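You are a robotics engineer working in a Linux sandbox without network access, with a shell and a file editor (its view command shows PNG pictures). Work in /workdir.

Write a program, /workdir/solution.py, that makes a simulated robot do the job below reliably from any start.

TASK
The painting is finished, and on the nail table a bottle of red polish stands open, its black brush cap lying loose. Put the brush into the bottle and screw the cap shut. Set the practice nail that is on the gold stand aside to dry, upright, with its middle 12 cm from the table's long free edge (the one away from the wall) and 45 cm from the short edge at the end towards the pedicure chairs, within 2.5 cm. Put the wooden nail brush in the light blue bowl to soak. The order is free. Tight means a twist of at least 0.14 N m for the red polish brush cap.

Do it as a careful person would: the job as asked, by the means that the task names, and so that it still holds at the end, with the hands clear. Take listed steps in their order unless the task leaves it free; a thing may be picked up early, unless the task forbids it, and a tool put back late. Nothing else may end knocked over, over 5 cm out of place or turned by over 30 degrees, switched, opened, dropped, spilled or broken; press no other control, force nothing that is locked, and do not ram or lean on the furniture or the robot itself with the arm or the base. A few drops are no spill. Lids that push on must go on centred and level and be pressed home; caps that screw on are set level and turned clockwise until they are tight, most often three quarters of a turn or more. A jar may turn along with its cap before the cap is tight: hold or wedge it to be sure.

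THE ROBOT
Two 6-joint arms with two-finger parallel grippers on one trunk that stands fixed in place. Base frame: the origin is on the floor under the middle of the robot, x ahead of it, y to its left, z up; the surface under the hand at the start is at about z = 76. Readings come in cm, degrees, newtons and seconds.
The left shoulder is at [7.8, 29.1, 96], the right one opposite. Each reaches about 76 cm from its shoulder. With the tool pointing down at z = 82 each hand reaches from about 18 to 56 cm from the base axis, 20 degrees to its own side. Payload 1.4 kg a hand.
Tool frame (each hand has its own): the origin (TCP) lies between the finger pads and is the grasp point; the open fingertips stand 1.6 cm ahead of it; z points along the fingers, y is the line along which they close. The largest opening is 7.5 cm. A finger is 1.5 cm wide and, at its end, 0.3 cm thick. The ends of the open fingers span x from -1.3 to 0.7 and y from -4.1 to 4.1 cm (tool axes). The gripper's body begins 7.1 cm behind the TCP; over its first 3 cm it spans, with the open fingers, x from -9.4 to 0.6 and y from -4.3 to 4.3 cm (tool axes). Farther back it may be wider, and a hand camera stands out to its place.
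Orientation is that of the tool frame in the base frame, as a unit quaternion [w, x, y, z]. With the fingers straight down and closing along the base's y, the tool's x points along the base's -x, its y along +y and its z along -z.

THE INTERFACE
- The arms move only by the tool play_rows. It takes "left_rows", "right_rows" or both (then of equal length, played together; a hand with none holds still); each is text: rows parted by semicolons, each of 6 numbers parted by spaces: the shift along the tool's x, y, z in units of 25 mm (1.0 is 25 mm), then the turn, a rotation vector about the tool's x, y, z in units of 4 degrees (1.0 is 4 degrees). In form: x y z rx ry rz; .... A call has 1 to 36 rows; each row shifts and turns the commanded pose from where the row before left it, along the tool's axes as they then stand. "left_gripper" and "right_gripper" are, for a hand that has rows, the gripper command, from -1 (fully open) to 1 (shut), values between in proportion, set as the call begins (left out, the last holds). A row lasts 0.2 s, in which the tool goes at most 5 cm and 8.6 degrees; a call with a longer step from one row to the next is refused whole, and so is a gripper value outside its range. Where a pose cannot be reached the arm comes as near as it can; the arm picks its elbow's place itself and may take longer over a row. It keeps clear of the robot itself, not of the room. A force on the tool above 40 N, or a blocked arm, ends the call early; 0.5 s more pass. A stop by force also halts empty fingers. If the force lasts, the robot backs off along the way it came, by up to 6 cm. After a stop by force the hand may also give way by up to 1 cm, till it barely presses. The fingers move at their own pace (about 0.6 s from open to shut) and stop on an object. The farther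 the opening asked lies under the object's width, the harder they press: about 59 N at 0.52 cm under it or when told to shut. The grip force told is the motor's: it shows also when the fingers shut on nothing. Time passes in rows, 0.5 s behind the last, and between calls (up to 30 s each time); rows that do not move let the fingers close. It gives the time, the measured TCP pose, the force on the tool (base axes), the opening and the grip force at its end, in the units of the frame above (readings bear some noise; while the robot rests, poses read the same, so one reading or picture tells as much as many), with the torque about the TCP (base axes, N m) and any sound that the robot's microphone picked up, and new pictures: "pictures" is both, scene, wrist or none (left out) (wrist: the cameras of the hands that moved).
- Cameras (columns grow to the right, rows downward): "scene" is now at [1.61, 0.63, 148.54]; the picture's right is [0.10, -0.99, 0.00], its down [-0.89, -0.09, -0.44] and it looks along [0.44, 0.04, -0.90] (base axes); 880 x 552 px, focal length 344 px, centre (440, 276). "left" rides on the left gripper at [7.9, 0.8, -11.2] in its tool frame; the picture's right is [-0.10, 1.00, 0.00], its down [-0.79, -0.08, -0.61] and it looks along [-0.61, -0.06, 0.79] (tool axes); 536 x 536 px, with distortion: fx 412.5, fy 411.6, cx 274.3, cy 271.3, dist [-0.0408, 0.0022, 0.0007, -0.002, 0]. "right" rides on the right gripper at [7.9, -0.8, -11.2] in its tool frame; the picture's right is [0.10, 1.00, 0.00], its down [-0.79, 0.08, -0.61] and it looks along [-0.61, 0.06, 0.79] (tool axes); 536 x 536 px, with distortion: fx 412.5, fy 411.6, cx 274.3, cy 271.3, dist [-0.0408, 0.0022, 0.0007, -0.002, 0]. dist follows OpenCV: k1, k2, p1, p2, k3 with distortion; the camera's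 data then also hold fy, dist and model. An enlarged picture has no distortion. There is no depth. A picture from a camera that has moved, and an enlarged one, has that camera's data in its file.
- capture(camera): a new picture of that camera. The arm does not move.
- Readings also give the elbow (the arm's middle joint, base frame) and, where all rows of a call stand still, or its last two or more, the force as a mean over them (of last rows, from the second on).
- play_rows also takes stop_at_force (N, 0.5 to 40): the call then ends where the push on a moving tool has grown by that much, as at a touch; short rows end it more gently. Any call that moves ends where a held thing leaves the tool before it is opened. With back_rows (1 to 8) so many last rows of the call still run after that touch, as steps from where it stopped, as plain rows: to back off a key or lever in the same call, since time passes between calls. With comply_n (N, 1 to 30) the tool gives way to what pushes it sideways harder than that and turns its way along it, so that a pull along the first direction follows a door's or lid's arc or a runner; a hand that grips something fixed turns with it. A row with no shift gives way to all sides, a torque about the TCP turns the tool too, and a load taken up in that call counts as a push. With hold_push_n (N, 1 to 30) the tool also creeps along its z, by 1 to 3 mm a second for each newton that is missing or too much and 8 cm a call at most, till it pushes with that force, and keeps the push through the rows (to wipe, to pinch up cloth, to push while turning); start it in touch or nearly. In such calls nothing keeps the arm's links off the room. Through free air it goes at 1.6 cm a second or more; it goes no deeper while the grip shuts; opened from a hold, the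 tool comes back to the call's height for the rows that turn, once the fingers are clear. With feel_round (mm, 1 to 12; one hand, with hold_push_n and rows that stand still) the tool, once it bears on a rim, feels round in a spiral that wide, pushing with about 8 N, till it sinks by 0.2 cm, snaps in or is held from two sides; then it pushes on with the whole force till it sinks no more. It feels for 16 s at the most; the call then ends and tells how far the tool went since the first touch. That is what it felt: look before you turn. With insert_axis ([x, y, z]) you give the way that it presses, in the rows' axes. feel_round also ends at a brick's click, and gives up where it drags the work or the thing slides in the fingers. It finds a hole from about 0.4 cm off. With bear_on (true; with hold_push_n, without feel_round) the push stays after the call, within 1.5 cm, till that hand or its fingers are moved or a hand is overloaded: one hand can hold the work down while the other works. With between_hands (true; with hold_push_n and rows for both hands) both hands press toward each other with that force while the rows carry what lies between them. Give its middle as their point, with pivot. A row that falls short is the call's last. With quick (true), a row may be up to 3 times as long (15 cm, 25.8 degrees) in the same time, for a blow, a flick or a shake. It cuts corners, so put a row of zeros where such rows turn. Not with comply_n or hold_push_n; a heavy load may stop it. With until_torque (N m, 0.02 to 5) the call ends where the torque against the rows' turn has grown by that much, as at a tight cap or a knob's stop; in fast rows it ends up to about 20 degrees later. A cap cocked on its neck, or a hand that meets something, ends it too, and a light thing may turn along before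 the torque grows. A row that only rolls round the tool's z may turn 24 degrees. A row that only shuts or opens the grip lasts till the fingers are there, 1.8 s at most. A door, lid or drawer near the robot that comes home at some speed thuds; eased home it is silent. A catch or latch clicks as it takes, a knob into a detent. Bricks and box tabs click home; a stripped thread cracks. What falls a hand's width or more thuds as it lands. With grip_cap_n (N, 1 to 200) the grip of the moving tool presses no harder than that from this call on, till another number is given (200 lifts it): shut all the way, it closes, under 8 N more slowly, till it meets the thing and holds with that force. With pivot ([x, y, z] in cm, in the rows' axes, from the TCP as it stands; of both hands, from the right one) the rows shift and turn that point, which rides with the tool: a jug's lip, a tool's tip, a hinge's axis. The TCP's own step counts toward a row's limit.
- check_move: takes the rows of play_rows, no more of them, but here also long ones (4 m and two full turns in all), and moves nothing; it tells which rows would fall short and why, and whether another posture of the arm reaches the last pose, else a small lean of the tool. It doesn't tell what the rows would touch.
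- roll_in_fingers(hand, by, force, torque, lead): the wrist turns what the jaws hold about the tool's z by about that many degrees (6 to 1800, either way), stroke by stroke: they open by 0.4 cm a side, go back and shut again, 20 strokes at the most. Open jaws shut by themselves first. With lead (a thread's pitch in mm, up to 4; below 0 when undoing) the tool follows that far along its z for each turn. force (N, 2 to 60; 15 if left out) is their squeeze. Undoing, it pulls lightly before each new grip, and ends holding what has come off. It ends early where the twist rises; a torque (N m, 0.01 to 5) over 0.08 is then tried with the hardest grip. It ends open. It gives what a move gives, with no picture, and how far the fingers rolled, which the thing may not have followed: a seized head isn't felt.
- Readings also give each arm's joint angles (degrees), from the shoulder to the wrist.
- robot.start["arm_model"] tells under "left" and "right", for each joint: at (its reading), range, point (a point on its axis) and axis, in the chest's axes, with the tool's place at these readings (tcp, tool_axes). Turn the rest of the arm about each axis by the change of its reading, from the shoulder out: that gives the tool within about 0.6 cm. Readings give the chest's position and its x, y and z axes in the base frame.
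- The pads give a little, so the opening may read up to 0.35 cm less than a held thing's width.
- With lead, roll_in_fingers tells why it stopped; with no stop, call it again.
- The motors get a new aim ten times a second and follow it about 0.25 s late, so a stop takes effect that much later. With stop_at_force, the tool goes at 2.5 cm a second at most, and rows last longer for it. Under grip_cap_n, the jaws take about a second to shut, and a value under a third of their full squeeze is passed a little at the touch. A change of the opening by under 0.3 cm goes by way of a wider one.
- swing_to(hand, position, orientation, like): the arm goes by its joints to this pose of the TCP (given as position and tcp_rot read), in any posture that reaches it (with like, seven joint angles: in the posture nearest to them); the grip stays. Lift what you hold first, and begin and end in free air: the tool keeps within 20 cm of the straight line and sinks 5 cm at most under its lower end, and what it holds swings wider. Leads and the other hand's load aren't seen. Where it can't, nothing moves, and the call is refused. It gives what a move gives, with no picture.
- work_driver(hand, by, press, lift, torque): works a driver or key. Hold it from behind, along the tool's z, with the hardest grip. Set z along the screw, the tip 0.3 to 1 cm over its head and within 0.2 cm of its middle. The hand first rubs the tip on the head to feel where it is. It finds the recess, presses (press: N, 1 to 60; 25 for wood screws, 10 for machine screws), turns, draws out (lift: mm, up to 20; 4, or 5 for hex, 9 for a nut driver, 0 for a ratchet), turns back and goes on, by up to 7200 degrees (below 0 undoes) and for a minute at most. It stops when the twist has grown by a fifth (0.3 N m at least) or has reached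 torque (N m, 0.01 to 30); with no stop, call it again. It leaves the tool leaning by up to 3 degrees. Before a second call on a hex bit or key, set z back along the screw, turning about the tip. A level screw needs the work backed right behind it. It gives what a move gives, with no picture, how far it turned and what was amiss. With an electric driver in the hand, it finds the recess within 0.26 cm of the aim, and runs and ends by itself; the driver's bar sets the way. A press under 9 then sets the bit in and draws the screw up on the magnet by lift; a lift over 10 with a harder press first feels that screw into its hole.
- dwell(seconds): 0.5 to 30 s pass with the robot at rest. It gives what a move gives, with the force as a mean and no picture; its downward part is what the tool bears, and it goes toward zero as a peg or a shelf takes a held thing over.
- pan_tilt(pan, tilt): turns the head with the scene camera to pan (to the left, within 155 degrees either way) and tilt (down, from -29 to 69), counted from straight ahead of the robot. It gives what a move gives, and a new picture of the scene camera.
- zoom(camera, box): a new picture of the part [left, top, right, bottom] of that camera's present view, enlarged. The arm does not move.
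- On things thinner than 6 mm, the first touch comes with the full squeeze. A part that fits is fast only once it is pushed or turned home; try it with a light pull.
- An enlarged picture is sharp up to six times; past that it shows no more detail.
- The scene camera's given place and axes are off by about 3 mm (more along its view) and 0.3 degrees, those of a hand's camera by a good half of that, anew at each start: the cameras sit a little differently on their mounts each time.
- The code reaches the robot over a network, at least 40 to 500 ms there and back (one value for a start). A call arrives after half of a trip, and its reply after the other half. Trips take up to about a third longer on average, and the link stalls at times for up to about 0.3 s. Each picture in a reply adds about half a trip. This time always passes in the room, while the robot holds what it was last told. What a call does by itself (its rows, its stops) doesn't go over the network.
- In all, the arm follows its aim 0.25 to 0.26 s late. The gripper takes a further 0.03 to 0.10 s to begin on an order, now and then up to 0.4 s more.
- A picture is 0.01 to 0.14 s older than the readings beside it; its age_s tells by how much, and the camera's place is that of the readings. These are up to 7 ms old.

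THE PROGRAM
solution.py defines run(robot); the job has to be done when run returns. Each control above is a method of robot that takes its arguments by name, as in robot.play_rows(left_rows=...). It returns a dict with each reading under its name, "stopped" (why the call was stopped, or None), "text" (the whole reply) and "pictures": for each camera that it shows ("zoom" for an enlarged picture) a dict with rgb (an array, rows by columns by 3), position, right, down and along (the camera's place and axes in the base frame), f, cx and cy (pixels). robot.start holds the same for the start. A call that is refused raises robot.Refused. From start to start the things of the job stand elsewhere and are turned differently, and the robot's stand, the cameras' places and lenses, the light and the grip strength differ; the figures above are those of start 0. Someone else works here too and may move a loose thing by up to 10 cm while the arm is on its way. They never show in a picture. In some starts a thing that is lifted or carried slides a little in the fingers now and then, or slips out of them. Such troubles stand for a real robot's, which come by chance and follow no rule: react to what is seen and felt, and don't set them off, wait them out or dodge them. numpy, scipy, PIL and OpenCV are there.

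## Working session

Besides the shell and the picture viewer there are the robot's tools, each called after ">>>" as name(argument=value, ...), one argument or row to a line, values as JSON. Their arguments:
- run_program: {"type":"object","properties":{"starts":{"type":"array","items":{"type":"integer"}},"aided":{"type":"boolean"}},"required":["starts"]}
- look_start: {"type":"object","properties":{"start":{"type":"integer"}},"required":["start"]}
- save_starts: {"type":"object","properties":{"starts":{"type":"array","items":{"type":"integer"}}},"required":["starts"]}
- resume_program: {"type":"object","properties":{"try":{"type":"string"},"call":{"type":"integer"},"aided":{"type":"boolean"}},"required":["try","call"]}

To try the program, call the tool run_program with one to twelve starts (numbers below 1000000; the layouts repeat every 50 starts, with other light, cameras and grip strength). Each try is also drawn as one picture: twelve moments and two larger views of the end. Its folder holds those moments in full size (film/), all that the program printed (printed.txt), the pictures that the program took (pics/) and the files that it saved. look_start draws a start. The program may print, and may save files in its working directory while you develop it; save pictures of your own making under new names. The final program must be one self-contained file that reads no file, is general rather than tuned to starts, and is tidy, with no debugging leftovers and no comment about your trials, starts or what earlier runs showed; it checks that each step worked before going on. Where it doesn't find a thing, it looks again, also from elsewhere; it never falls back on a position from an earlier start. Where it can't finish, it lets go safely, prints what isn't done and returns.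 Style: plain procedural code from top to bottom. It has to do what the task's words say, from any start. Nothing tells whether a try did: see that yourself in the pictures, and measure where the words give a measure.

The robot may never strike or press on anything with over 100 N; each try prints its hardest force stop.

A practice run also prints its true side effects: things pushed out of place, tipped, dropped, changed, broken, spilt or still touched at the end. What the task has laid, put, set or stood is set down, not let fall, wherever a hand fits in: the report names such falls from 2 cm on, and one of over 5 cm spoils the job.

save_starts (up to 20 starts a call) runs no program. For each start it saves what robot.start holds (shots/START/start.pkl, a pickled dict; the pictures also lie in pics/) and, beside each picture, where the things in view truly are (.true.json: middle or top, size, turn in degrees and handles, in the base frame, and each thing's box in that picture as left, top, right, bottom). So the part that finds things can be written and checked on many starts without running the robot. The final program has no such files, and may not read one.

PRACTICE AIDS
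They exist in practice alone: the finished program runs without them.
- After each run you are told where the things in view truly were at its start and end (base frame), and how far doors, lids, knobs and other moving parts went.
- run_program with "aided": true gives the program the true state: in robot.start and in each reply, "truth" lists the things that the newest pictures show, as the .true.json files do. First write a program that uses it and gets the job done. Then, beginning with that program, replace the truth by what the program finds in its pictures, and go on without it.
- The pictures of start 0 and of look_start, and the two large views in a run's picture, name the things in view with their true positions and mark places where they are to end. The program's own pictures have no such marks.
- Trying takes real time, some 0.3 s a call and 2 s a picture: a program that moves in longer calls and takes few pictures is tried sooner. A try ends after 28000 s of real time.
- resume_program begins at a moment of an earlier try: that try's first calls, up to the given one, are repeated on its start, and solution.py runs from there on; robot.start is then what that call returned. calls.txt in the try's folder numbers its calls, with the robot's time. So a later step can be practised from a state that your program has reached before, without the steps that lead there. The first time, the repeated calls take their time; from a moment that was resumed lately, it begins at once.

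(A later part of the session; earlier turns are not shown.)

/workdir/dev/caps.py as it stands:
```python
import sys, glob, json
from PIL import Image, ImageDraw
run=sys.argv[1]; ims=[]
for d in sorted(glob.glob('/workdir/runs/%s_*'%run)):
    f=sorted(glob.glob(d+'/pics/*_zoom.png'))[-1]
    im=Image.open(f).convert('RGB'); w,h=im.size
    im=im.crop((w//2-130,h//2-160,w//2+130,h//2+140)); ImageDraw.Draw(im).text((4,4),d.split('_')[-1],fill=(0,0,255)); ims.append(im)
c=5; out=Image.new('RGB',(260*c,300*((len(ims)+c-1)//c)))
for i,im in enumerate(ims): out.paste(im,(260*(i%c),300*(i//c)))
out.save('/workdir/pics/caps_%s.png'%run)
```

>>> run_program(
  starts=[5000,5001,5002,5003,5004,5005,5006,5007,5008,5009],
)

```text
start 5000: the program ran to its end; ended at 678 s after 457 calls; force stops 0; side effects: none; picture: runs/081_start5000/film.png
truly, at the start (base frame, cm): red polish middle [37.4, 3.0, 78.4], turned -71.0 degrees; practice nail on the gold stand middle [60.5, -12.4, 77.3], turned 7.0 degrees; nail table top [65.5, -2.5, 76.0], turned 0.0 degrees; nail brush middle [57.6, 18.0, 77.7], turned 130.0 degrees; soak bowl middle [45.2, -13.1, 78.8], turned -115.0 degrees; red polish brush cap middle [44.6, -2.1, 77.1], turned 3.0 degrees; pink polish brush cap middle [60.0, 5.0, 80.2], turned -90.0 degrees; pink polish middle [60.0, 5.0, 78.4], turned -90.0 degrees; practice nail on the grey stand middle [59.7, -18.5, 77.3], turned 0.0 degrees
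truly, at the end (base frame, cm): red polish middle [38.0, 3.7, 78.4], turned -79.0 degrees; practice nail on the gold stand middle [40.4, 24.5, 77.3], turned 97.0 degrees; nail table top [65.5, -2.5, 76.0], turned 0.0 degrees; nail brush middle [38.4, -14.4, 79.5], turned 122.0 degrees; soak bowl middle [38.1, -14.4, 78.8], turned -115.0 degrees
truly, parts that move: nail lamp key slides from 0 (shut) to 2 (open) mm: -0 at the start, -0 to -0 on the way, -0 at the end
Setback in screwing the red polish shut: the bowl is no longer where it was.
The cap is tight after 370 degrees, at 0.68 N m.
Setback in putting the nail brush in the bowl: the left arm stopped short (stopped in row 17 (left hand): the held thing left the tool).
All three jobs are done.

start 5001: the program ran to its end; ended at 594 s after 393 calls; force stops 0; side effects: none; picture: runs/081_start5001/film.png
truly, at the start (base frame, cm): red polish middle [62.4, 10.9, 78.4], turned -159.0 degrees; practice nail on the gold stand middle [58.3, -10.1, 77.3], turned 89.0 degrees; nail table top [70.5, -7.5, 76.0], turned 0.0 degrees; nail brush middle [69.9, 18.5, 77.7], turned -20.0 degrees; soak bowl middle [51.5, -28.6, 78.8], turned 16.0 degrees; red polish brush cap middle [50.3, -10.1, 77.1], turned 0.0 degrees; pink polish brush cap middle [65.0, 0.0, 80.2], turned -90.0 degrees
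truly, at the end (base frame, cm): red polish middle [63.7, 10.7, 78.4], turned -153.0 degrees; practice nail on the gold stand middle [44.9, 20.6, 77.3], turned 137.0 degrees; nail table top [70.5, -7.5, 76.0], turned 0.0 degrees; nail brush middle [51.4, -28.4, 79.4], turned 177.0 degrees; soak bowl middle [51.5, -28.6, 78.8], turned 16.0 degrees
truly, parts that move: nail lamp key slides from 0 (shut) to 2 (open) mm: -0 at the start, -0 to -0 on the way, -0 at the end
The cap is tight after 357 degrees, at 0.74 N m.
All three jobs are done.

start 5002: the program ran to its end; ended at 665 s after 399 calls; force stops 1, the hardest at 40 N; side effects: none; picture: runs/081_start5002/film.png
truly, at the start (base frame, cm): red polish middle [49.2, 1.9, 78.4], turned 147.0 degrees; practice nail on the gold stand middle [61.5, -0.4, 77.3], turned -43.0 degrees; nail table top [60.5, -7.5, 76.0], turned 0.0 degrees; nail brush middle [57.7, 14.5, 77.7], turned -51.0 degrees; soak bowl middle [40.8, -26.8, 78.8], turned 148.0 degrees; red polish brush cap middle [40.3, -10.1, 77.1], turned 0.0 degrees; pink polish brush cap middle [55.0, 0.0, 80.2], turned -90.0 degrees; practice nail on the grey stand middle [54.7, -23.5, 77.3], turned 0.0 degrees; pink polish middle [55.0, 0.0, 78.4], turned -90.0 degrees; coral polish brush cap middle [61.0, -7.0, 80.2], turned -70.0 degrees; coral polish middle [61.0, -7.0, 78.4], turned -70.0 degrees; practice nail on the green stand middle [65.0, -20.0, 77.3], turned 0.0 degrees
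truly, at the end (base frame, cm): red polish middle [50.1, 1.6, 78.4], turned 152.0 degrees; practice nail on the gold stand middle [35.0, 20.3, 77.3], turned 81.0 degrees; nail table top [60.5, -7.5, 76.0], turned 0.0 degrees; nail brush middle [40.9, -26.9, 79.3], turned -72.0 degrees; soak bowl middle [40.8, -26.8, 78.8], turned 148.0 degrees
truly, parts that move: nail lamp key slides from 0 (shut) to 2 (open) mm: -0 at the start, -0 to -0 on the way, -0 at the end
The cap is tight after 372 degrees, at 0.60 N m.
Setback in setting the practice nail aside: the left hand does not get to its place.
Setback in looking round: the left arm stopped short (stopped in row 11 (left hand): the force on the tool passed its limit at 40 N (the readings are from after the stop)).
All three jobs are done.

start 5003: the program ran to its end; ended at 588 s after 336 calls; force stops 0; side effects: none; picture: runs/081_start5003/film.png
truly, at the start (base frame, cm): red polish middle [64.9, 0.7, 78.4], turned -19.0 degrees; practice nail on the gold stand middle [61.5, -23.1, 77.3], turned 98.0 degrees; nail table top [70.5, -12.5, 76.0], turned 0.0 degrees; nail brush middle [68.1, 12.7, 77.7], turned -91.0 degrees; soak bowl middle [47.7, -38.1, 78.8], turned 21.0 degrees; red polish brush cap middle [50.3, -15.1, 77.1], turned 0.0 degrees; pink polish brush cap middle [65.0, -5.0, 80.2], turned -90.0 degrees; pink polish middle [65.0, -5.0, 78.4], turned -90.0 degrees; practice nail on the grey stand middle [64.7, -28.5, 77.3], turned 0.0 degrees
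truly, at the end (base frame, cm): red polish middle [65.8, 0.3, 78.4], turned -5.0 degrees; practice nail on the gold stand middle [45.1, 15.3, 77.3], turned 160.0 degrees; nail table top [70.5, -12.5, 76.0], turned 0.0 degrees; nail brush middle [47.6, -38.0, 79.4], turned 80.0 degrees; soak bowl middle [47.7, -38.1, 78.8], turned 21.0 degrees
truly, parts that move: nail lamp key slides from 0 (shut) to 2 (open) mm: -0 at the start, -0 to -0 on the way, -0 at the end
The cap is tight after 370 degrees, at 0.66 N m.
All three jobs are done.

start 5004: the program ran to its end; ended at 519 s after 359 calls; force stops 0; side effects: none; picture: runs/081_start5004/film.png
truly, at the start (base frame, cm): red polish middle [47.0, 18.9, 78.4], turned -62.0 degrees; practice nail on the gold stand middle [55.1, -4.6, 77.3], turned 89.0 degrees; nail table top [65.5, -7.5, 76.0], turned 0.0 degrees; nail brush middle [59.3, 26.5, 77.7], turned 113.0 degrees; soak bowl middle [43.1, -23.0, 78.8], turned 28.0 degrees; red polish brush cap middle [45.3, -10.1, 77.1], turned 0.0 degrees; pink polish brush cap middle [60.0, 0.0, 80.2], turned -90.0 degrees; pink polish middle [60.0, 0.0, 78.4], turned -90.0 degrees; practice nail on the grey stand middle [59.7, -23.5, 77.3], turned 0.0 degrees; coral polish brush cap middle [66.0, -7.0, 80.2], turned -70.0 degrees
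truly, at the end (base frame, cm): red polish middle [47.5, 19.3, 78.4], turned -76.0 degrees; practice nail on the gold stand middle [39.8, 20.4, 77.3], turned 88.0 degrees; nail table top [65.5, -7.5, 76.0], turned 0.0 degrees; nail brush middle [49.2, -26.4, 79.4], turned 76.0 degrees; soak bowl middle [49.3, -26.5, 78.8], turned 27.0 degrees
truly, parts that move: nail lamp key slides from 0 (shut) to 2 (open) mm: -0 at the start, -0 to -0 on the way, -0 at the end; massage lotion pump slides from 0 (shut) to 13 (open) mm: -0 at the start, -0 to -0 on the way, -0 at the end
The cap is tight after 387 degrees, at 0.60 N m.
Setback in putting the nail brush in the bowl: the left arm stopped short (stopped in row 12 (left hand): the held thing left the tool).
All three jobs are done.

start 5005: the program ran to its end; ended at 535 s after 369 calls; force stops 0; side effects: none; picture: runs/081_start5005/film.png
truly, at the start (base frame, cm): red polish middle [54.9, 0.3, 78.4], turned 145.0 degrees; practice nail on the gold stand middle [52.3, -15.5, 77.3], turned -108.0 degrees; nail brush middle [65.8, 21.5, 77.7], turned 166.0 degrees; soak bowl middle [39.7, -22.6, 78.8], turned -80.0 degrees; red polish brush cap middle [50.3, -10.1, 77.1], turned 0.0 degrees; pink polish brush cap middle [65.0, 0.0, 80.2], turned -90.0 degrees; pink polish middle [65.0, 0.0, 78.4], turned -90.0 degrees
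truly, at the end (base frame, cm): red polish middle [55.7, 0.6, 78.4], turned 136.0 degrees; practice nail on the gold stand middle [44.9, 19.8, 77.3], turned 10.0 degrees; nail table top [70.5, -7.5, 76.0], turned 0.0 degrees; nail brush middle [39.6, -22.6, 79.4], turned 92.0 degrees; soak bowl middle [39.7, -22.6, 78.8], turned -80.0 degrees
truly, parts that move: nail lamp key slides from 0 (shut) to 2 (open) mm: -0 at the start, -0 to -0 on the way, -0 at the end
The cap is tight after 375 degrees, at 0.65 N m.
All three jobs are done.

start 5006: the program ran to its end; ended at 653 s after 372 calls; force stops 0; side effects: none; picture: runs/081_start5006/film.png
truly, at the start (base frame, cm): red polish middle [56.8, 7.6, 78.4], turned -80.0 degrees; practice nail on the gold stand middle [52.8, -2.1, 77.3], turned -52.0 degrees; nail table top [65.5, -7.5, 76.0], turned 0.0 degrees; nail brush middle [65.8, 21.4, 77.7], turned 53.0 degrees; soak bowl middle [46.4, -20.4, 78.8], turned 59.0 degrees; red polish brush cap middle [45.3, -10.1, 77.1], turned 0.0 degrees; pink polish brush cap middle [60.0, 0.0, 80.2], turned -90.0 degrees; pink polish middle [60.0, 0.0, 78.4], turned -90.0 degrees; practice nail on the grey stand middle [59.7, -23.5, 77.3], turned 0.0 degrees; coral polish brush cap middle [66.0, -7.0, 80.2], turned -70.0 degrees
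truly, at the end (base frame, cm): red polish middle [57.4, 6.6, 78.4], turned -77.0 degrees; practice nail on the gold stand middle [39.7, 20.0, 77.3], turned -53.0 degrees; nail table top [65.5, -7.5, 76.0], turned 0.0 degrees; nail brush middle [46.4, -20.5, 79.4], turned -9.0 degrees; soak bowl middle [46.4, -20.4, 78.8], turned 59.0 degrees
truly, parts that move: nail lamp key slides from 0 (shut) to 2 (open) mm: -0 at the start, -0 to -0 on the way, -0 at the end
The cap is tight after 367 degrees, at 0.66 N m.
All three jobs are done.

start 5007: the program ran to its end; ended at 559 s after 348 calls; force stops 0; side effects: none; picture: runs/081_start5007/film.png
truly, at the start (base frame, cm): red polish middle [50.7, 9.4, 78.4], turned -10.0 degrees; practice nail on the gold stand middle [52.0, -15.4, 77.3], turned -176.0 degrees; nail table top [65.5, -7.5, 76.0], turned 0.0 degrees; nail brush middle [58.5, 24.3, 77.7], turned 171.0 degrees; soak bowl middle [42.2, -34.6, 78.8], turned -91.0 degrees; red polish brush cap middle [45.3, -10.1, 77.1], turned 0.0 degrees; pink polish brush cap middle [60.0, 0.0, 80.2], turned -90.0 degrees; practice nail on the grey stand middle [59.7, -23.5, 77.3], turned 0.0 degrees; pink polish middle [60.0, 0.0, 78.4], turned -90.0 degrees; coral polish brush cap middle [66.0, -7.0, 80.2], turned -70.0 degrees; coral polish middle [66.0, -7.0, 78.4], turned -70.0 degrees
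truly, at the end (base frame, cm): red polish middle [51.0, 9.2, 78.4], turned -17.0 degrees; practice nail on the gold stand middle [40.1, 19.6, 77.3], turned -131.0 degrees; nail table top [65.5, -7.5, 76.0], turned 0.0 degrees; nail brush middle [42.4, -34.6, 79.3], turned 179.0 degrees; soak bowl middle [42.2, -34.6, 78.8], turned -91.0 degrees
truly, parts that move: nail lamp key slides from 0 (shut) to 2 (open) mm: -0 at the start, -0 to -0 on the way, -0 at the end; massage lotion pump slides from 0 (shut) to 13 (open) mm: -0 at the start, -0 to -0 on the way, -0 at the end
The cap is tight after 375 degrees, at 0.66 N m.
Setback in putting the nail brush in the bowl: the brush is no longer where it was.
All three jobs are done.

start 5008: the program ran to its end; ended at 721 s after 518 calls; force stops 0; side effects: none; picture: runs/081_start5008/film.png
truly, at the start (base frame, cm): red polish middle [52.5, 18.5, 78.4], turned 43.0 degrees; practice nail on the gold stand middle [59.1, -0.2, 77.3], turned -30.0 degrees; nail table top [70.5, -2.5, 76.0], turned 0.0 degrees; nail brush middle [67.0, 13.9, 77.7], turned -11.0 degrees; soak bowl middle [49.6, -22.9, 78.8], turned 27.0 degrees; red polish brush cap middle [50.3, -5.1, 77.1], turned 0.0 degrees
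truly, at the end (base frame, cm): red polish middle [54.0, 19.1, 78.4], turned -112.0 degrees; practice nail on the gold stand middle [44.8, 24.4, 77.3], turned -104.0 degrees; nail table top [70.5, -2.5, 76.0], turned 0.0 degrees; nail brush middle [49.5, -22.8, 79.4], turned -102.0 degrees; soak bowl middle [49.6, -22.9, 78.8], turned 27.0 degrees
truly, parts that move: nail lamp key slides from 0 (shut) to 2 (open) mm: -0 at the start, -0 to -0 on the way, -0 at the end
Setback in screwing the red polish shut: the cap does not go down on the bottle.
Setback in screwing the red polish shut: the right arm stopped short (stopped in row 3 (right hand): the held thing left the tool).
The cap is tight after 395 degrees, at 0.60 N m.
All three jobs are done.

start 5009: the program ran to its end; ended at 550 s after 388 calls; force stops 0; side effects: none; picture: runs/081_start5009/film.png
truly, at the start (base frame, cm): red polish middle [32.6, -6.7, 78.4], turned -180.0 degrees; practice nail on the gold stand middle [61.7, -2.5, 77.3], turned -70.0 degrees; nail table top [60.5, -12.5, 76.0], turned 0.0 degrees; nail brush middle [58.8, 4.3, 77.7], turned -166.0 degrees; soak bowl middle [35.3, -24.4, 78.8], turned -131.0 degrees; red polish brush cap middle [40.3, -15.1, 77.1], turned 0.0 degrees; pink polish brush cap middle [55.0, -5.0, 80.2], turned -90.0 degrees; pink polish middle [55.0, -5.0, 78.4], turned -90.0 degrees; practice nail on the grey stand middle [54.7, -28.5, 77.3], turned 0.0 degrees; coral polish brush cap middle [61.0, -12.0, 80.2], turned -70.0 degrees; coral polish middle [61.0, -12.0, 78.4], turned -70.0 degrees; practice nail on the black stand middle [55.9, -36.0, 77.3], turned 0.0 degrees; practice nail on the green stand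 middle [65.0, -25.0, 77.3], turned 0.0 degrees
truly, at the end (base frame, cm): red polish middle [34.0, -6.8, 78.4], turned 171.0 degrees; practice nail on the gold stand middle [35.0, 15.0, 77.3], turned -97.0 degrees; nail table top [60.5, -12.5, 76.0], turned 0.0 degrees; nail brush middle [34.5, -31.2, 79.4], turned -31.0 degrees; soak bowl middle [34.4, -31.1, 78.8], turned -132.0 degrees
truly, parts that move: nail lamp key slides from 0 (shut) to 2 (open) mm: -0 at the start, -0 to -0 on the way, -0 at the end
Setback in screwing the red polish shut: the bowl is no longer where it was.
Setback in screwing the red polish shut: the left arm stopped short (stopped in row 3 (left hand): the held thing left the tool).
The cap is tight after 402 degrees, at 0.62 N m.
All three jobs are done.
```

```bash
cd /workdir; python3 dev/caps.py 081; python3 dev/caps.py 078; python3 - <<'E'
import numpy as np
d={5000:((65.5,-2.5),(40.4,24.5)),5001:((70.5,-7.5),(44.9,20.6)),5002:((60.5,-7.5),(35,20.3)),5003:((70.5,-12.5),(45.1,15.3)),5004:((65.5,-7.5),(39.8,20.4)),5005:((70.5,-7.5),(44.9,19.8)),5006:((65.5,-7.5),(39.7,20)),5007:((65.5,-7.5),(40.1,19.6)),5008:((70.5,-2.5),(44.8,24.4)),5009:((60.5,-12.5),(35,15))}
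for k,(t,s) in d.items(): print(k, round(float(np.linalg.norm(np.add(t,(-25.5,27.5))-s)),2))
E
ls runs/081_start5002; cat runs/081_start5002/more.txt | cut -c1-400 | head; grep -n -i "limit" runs/081_start5002/trace.txt | cut -c1-300 | head
```

```text
5000 0.64
5001 0.61
5002 0.3
5003 0.32
5004 0.45
5005 0.22
5006 0.3
5007 0.41
5008 0.63
5009 0.0
calls.txt
film
film.png
pics
printed.txt
solution.pycat: runs/081_start5002/more.txt: No such file or directory
grep: runs/081_start5002/trace.txt: No such file or directory
```

View /workdir/pics/caps_081.png

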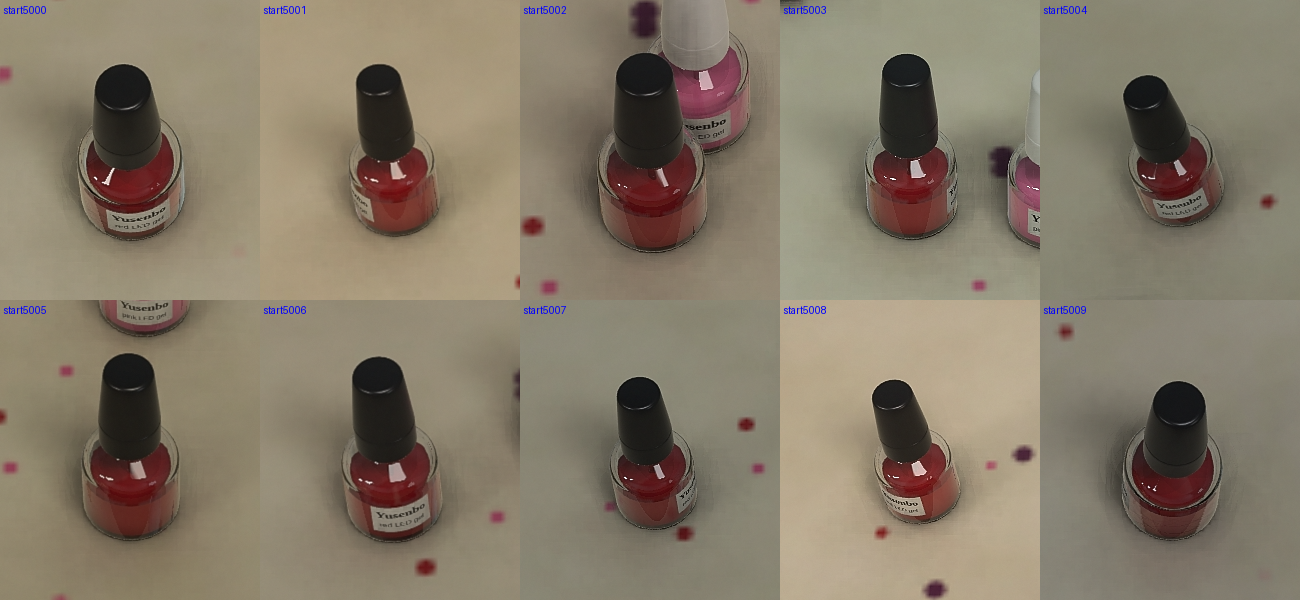

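View /workdir/pics/caps_078.png

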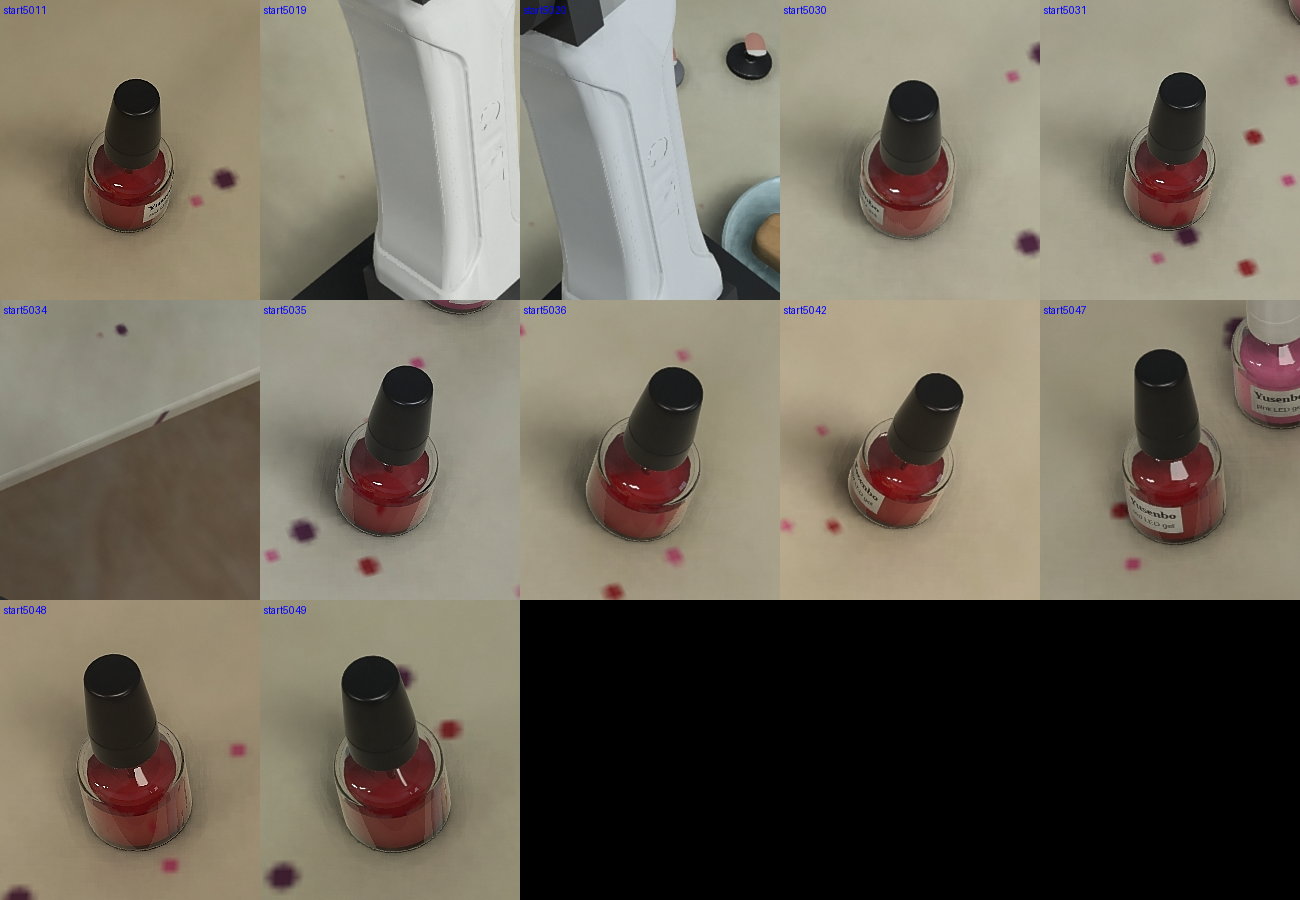

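View /workdir/runs/081_start5002/film.png

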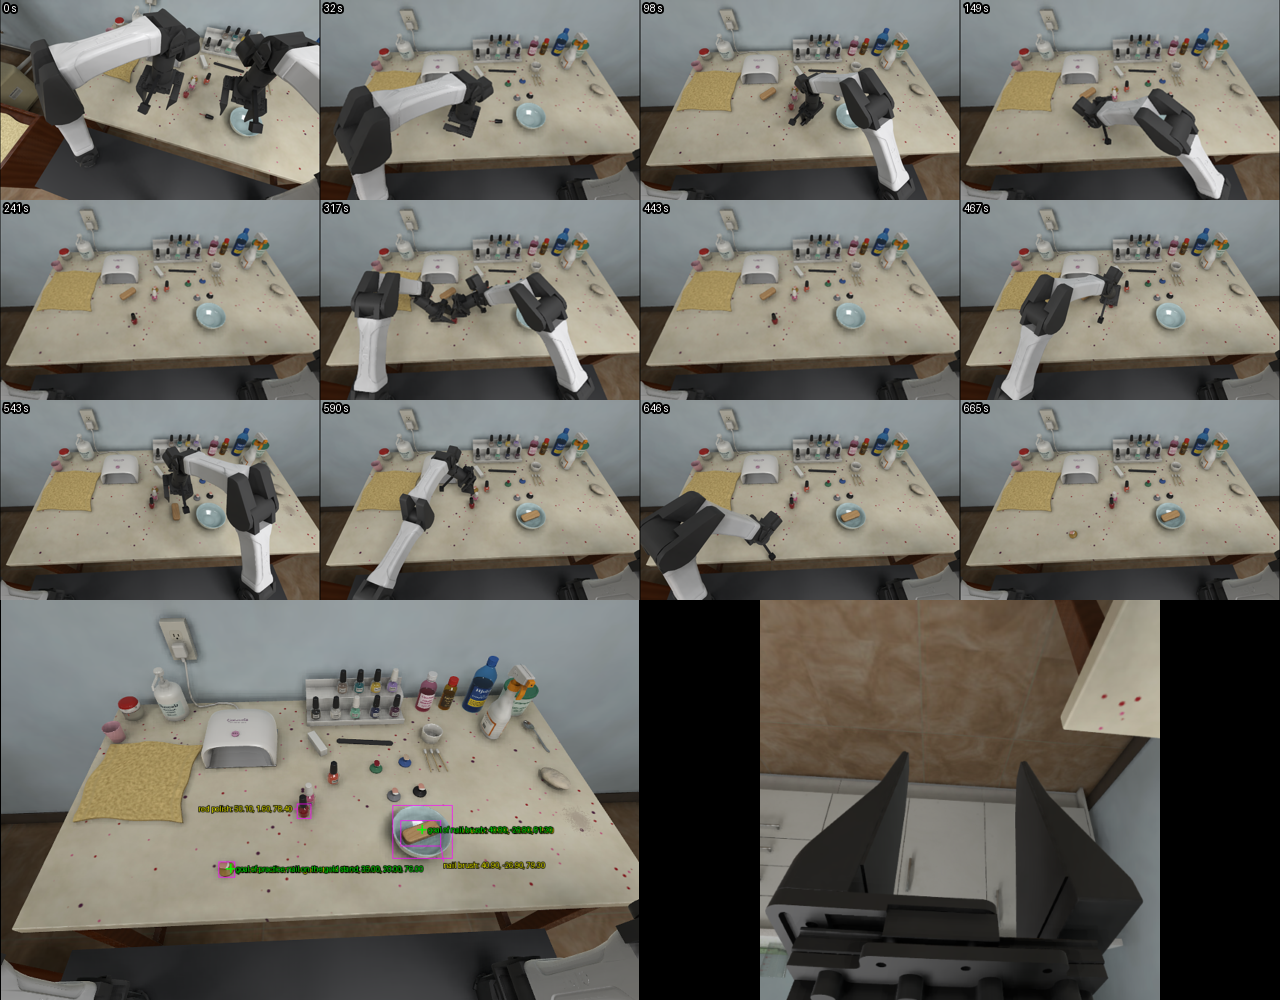

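```bash
cd /workdir; tail -62 runs/081_start5002/calls.txt | awk '{printf "%s:%s:%s ", $1,$2,$4}'; echo; ls runs/081_start5002/pics | grep png | tail -28 | tr '\n' ' '; echo; ls runs/078_start5019/film; cat dev/caps.py
python3 - <<'E'
import glob, json
from PIL import Image, ImageDraw
im=Image.new('RGB',(1600,1200))
for r,s in enumerate((5019,5020,5034)):
    fs=sorted(glob.glob(f'runs/078_start{s}/pics/*_zoom.png'),key=lambda f:int(f.split('/')[-1].split('_')[0]))[-16:]
    for i,f in enumerate(fs):
        im.paste(Image.open(f).resize((200,200)),(200*(i%8),400*r+200*(i//8)))
im.save('pics/caps_missing.png')
fs=sorted([f for f in glob.glob('runs/081_start5002/pics/*.png') if 'zoom' not in f],key=lambda f:int(f.split('/')[-1].split('_')[0]))[-9:]
im=Image.new('RGB',(1590,1050))
for i,f in enumerate(fs):
    t=Image.open(f).convert('RGB'); t.thumbnail((530,350)); ImageDraw.Draw(t).text((4,4),f.split('/')[-1],fill=(255,0,0)); im.paste(t,(530*(i%3),350*(i//3)))
im.save('pics/stop_5002.png')
E
```

```text
338:558.5:capture 339:560.0:play_rows 340:561.2:play_rows 341:562.4:play_rows 342:563.5:play_rows 343:565.3:play_rows 344:567.3:play_rows 345:572.6:play_rows 346:572.9:capture 347:573.3:zoom 348:573.7:zoom 349:574.1:zoom 350:574.5:zoom 351:575.3:zoom 352:588.5:play_rows 353:590.0:play_rows 354:590.3:capture 355:591.2:capture 356:593.1:play_rows 357:593.4:capture 358:593.8:capture 359:595.1:play_rows 360:596.7:play_rows 361:598.0:play_rows 362:599.3:play_rows 363:602.3:play_rows 364:608.9:play_rows 365:609.9:swing_to 366:610.1:capture 367:610.7:zoom 368:611.1:zoom 369:611.6:zoom 370:612.0:zoom 371:612.9:zoom 372:626.2:play_rows 373:627.7:play_rows 374:628.0:capture 375:628.4:capture 376:630.5:play_rows 377:630.8:capture 378:631.2:capture 379:632.4:play_rows 380:633.6:play_rows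 381:634.5:play_rows 382:636.1:play_rows 383:638.7:play_rows 384:645.8:play_rows 385:646.0:capture 386:646.4:capture 387:647.5:play_rows 388:648.7:play_rows 389:649.9:play_rows 390:651.0:play_rows 391:652.8:play_rows 392:654.7:play_rows 393:661.8:play_rows 394:662.0:capture 395:662.4:zoom 396:662.8:zoom 397:663.2:zoom 398:663.6:zoom 399:664.4:zoom 
379_scene.png 380_zoom.png 381_zoom.png 382_zoom.png 383_zoom.png 384_zoom.png 387_scene.png 388_left.png 390_scene.png 391_left.png 399_scene.png 400_zoom.png 401_zoom.png 402_zoom.png 403_zoom.png 404_zoom.png 407_scene.png 408_left.png 410_scene.png 411_left.png 418_scene.png 419_left.png 427_scene.png 428_zoom.png 429_zoom.png 430_zoom.png 431_zoom.png 432_zoom.png 
00_0s.png
01_42s.png
02_115s.png
03_215s.png
04_312s.png
05_374s.png
06_458s.png
07_586s.png
08_646s.png
09_693s.png
10_728s.png
11_769s.png
import sys, glob, json
from PIL import Image, ImageDraw
run=sys.argv[1]; ims=[]
for d in sorted(glob.glob('/workdir/runs/%s_*'%run)):
    f=sorted(glob.glob(d+'/pics/*_zoom.png'))[-1]
    im=Image.open(f).convert('RGB'); w,h=im.size
    im=im.crop((w//2-130,h//2-160,w//2+130,h//2+140)); ImageDraw.Draw(im).text((4,4),d.split('_')[-1],fill=(0,0,255)); ims.append(im)
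c=5; out=Image.new('RGB',(260*c,300*((len(ims)+c-1)//c)))
for i,im in enumerate(ims): out.paste(im,(260*(i%c),300*(i//c)))
out.save('/workdir/pics/caps_%s.png'%run)
```

View /workdir/pics/caps_missing.png

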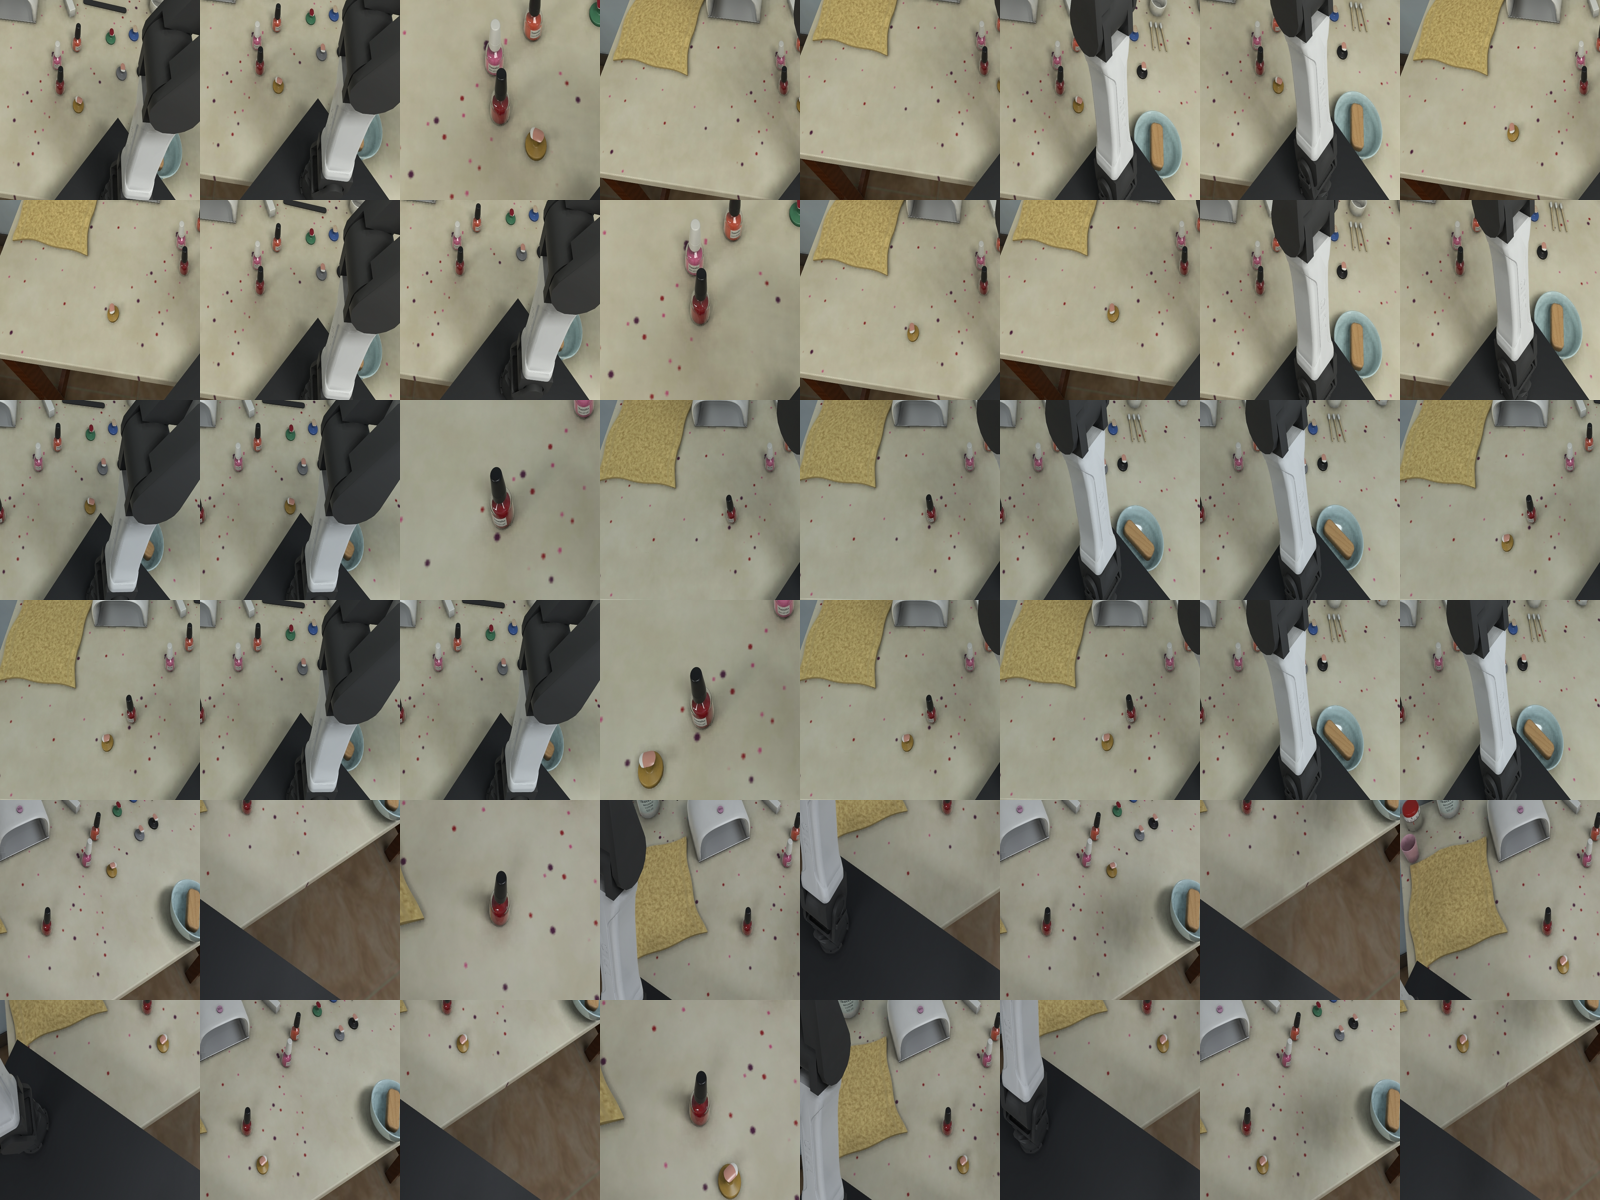

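View /workdir/pics/stop_5002.png

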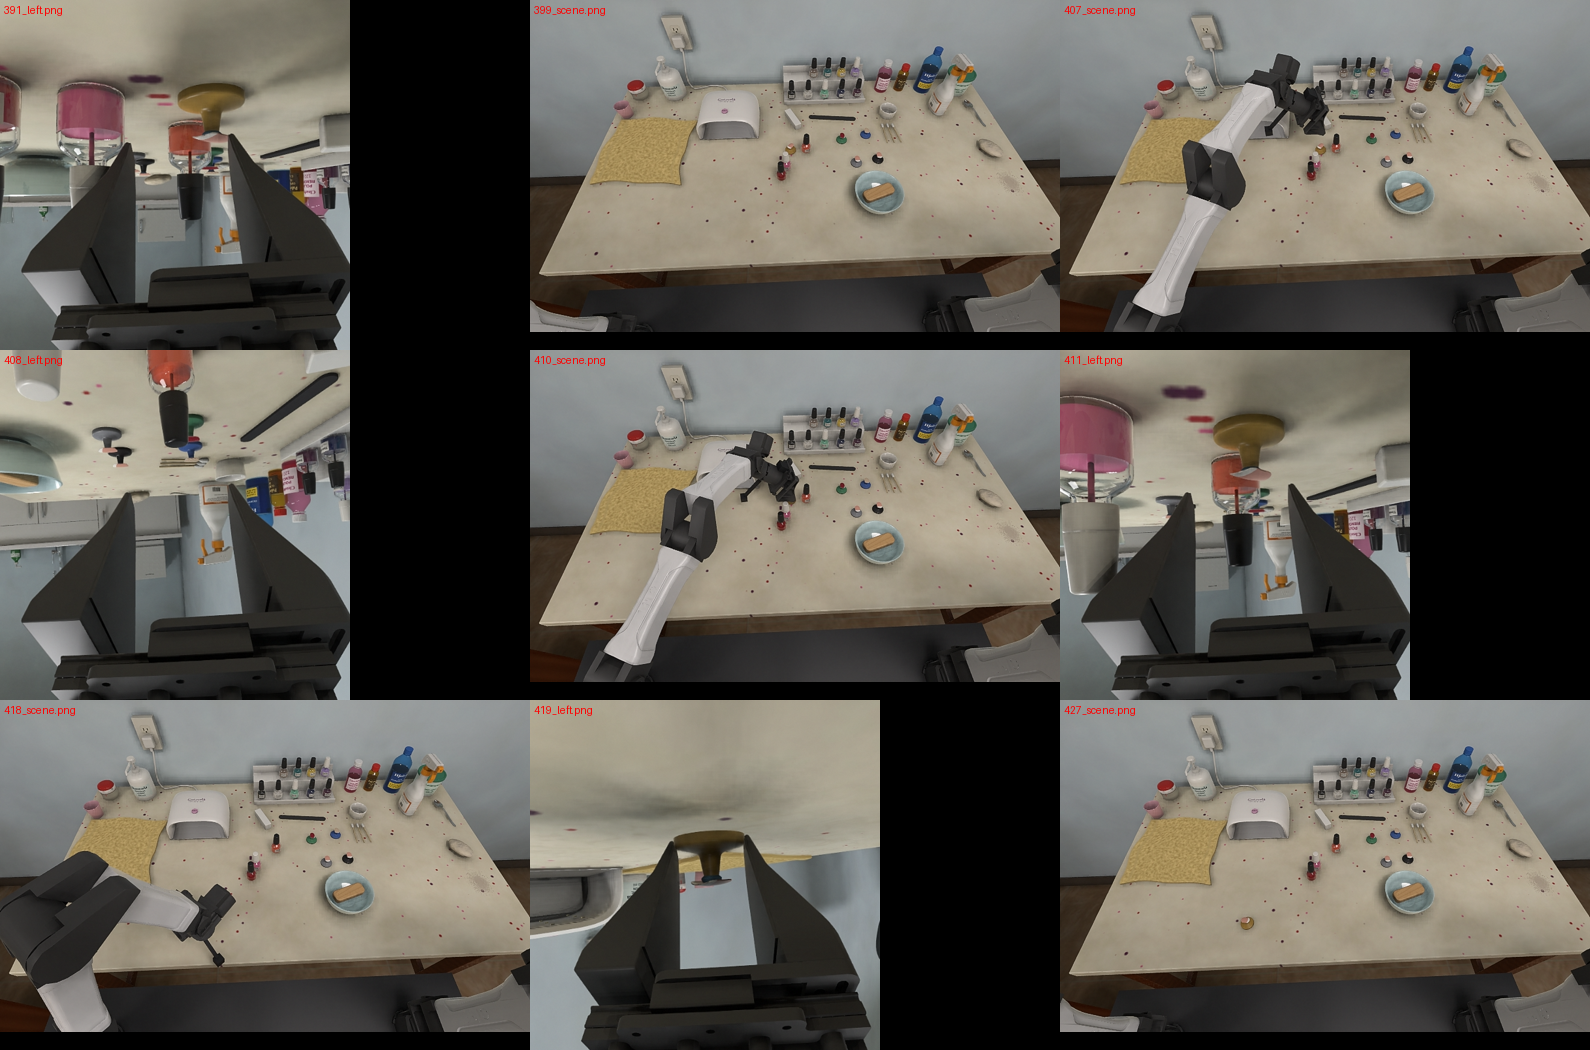

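```bash
cd /workdir; cmp solution.py runs/081_start5000/solution.py && echo "is the tested file"; python3 -m py_compile solution.py && echo compiles; grep -n -i -E "DEBUG|truth|[^_.a-z]open\(|pickle|imwrite|\.save\(|trial" solution.py; grep -n "^import\|^from\|^def run" solution.py; wc -l solution.py
```

```text
is the tested file
compiles
630:        def misses(trial):
631:            pose = pose_of(trial)
7:import itertools
9:import cv2
10:import numpy as np
11:from scipy import ndimage
12:from scipy.optimize import least_squares
13:from scipy.spatial.transform import Rotation
1784:def run(robot):
1810 solution.py
```

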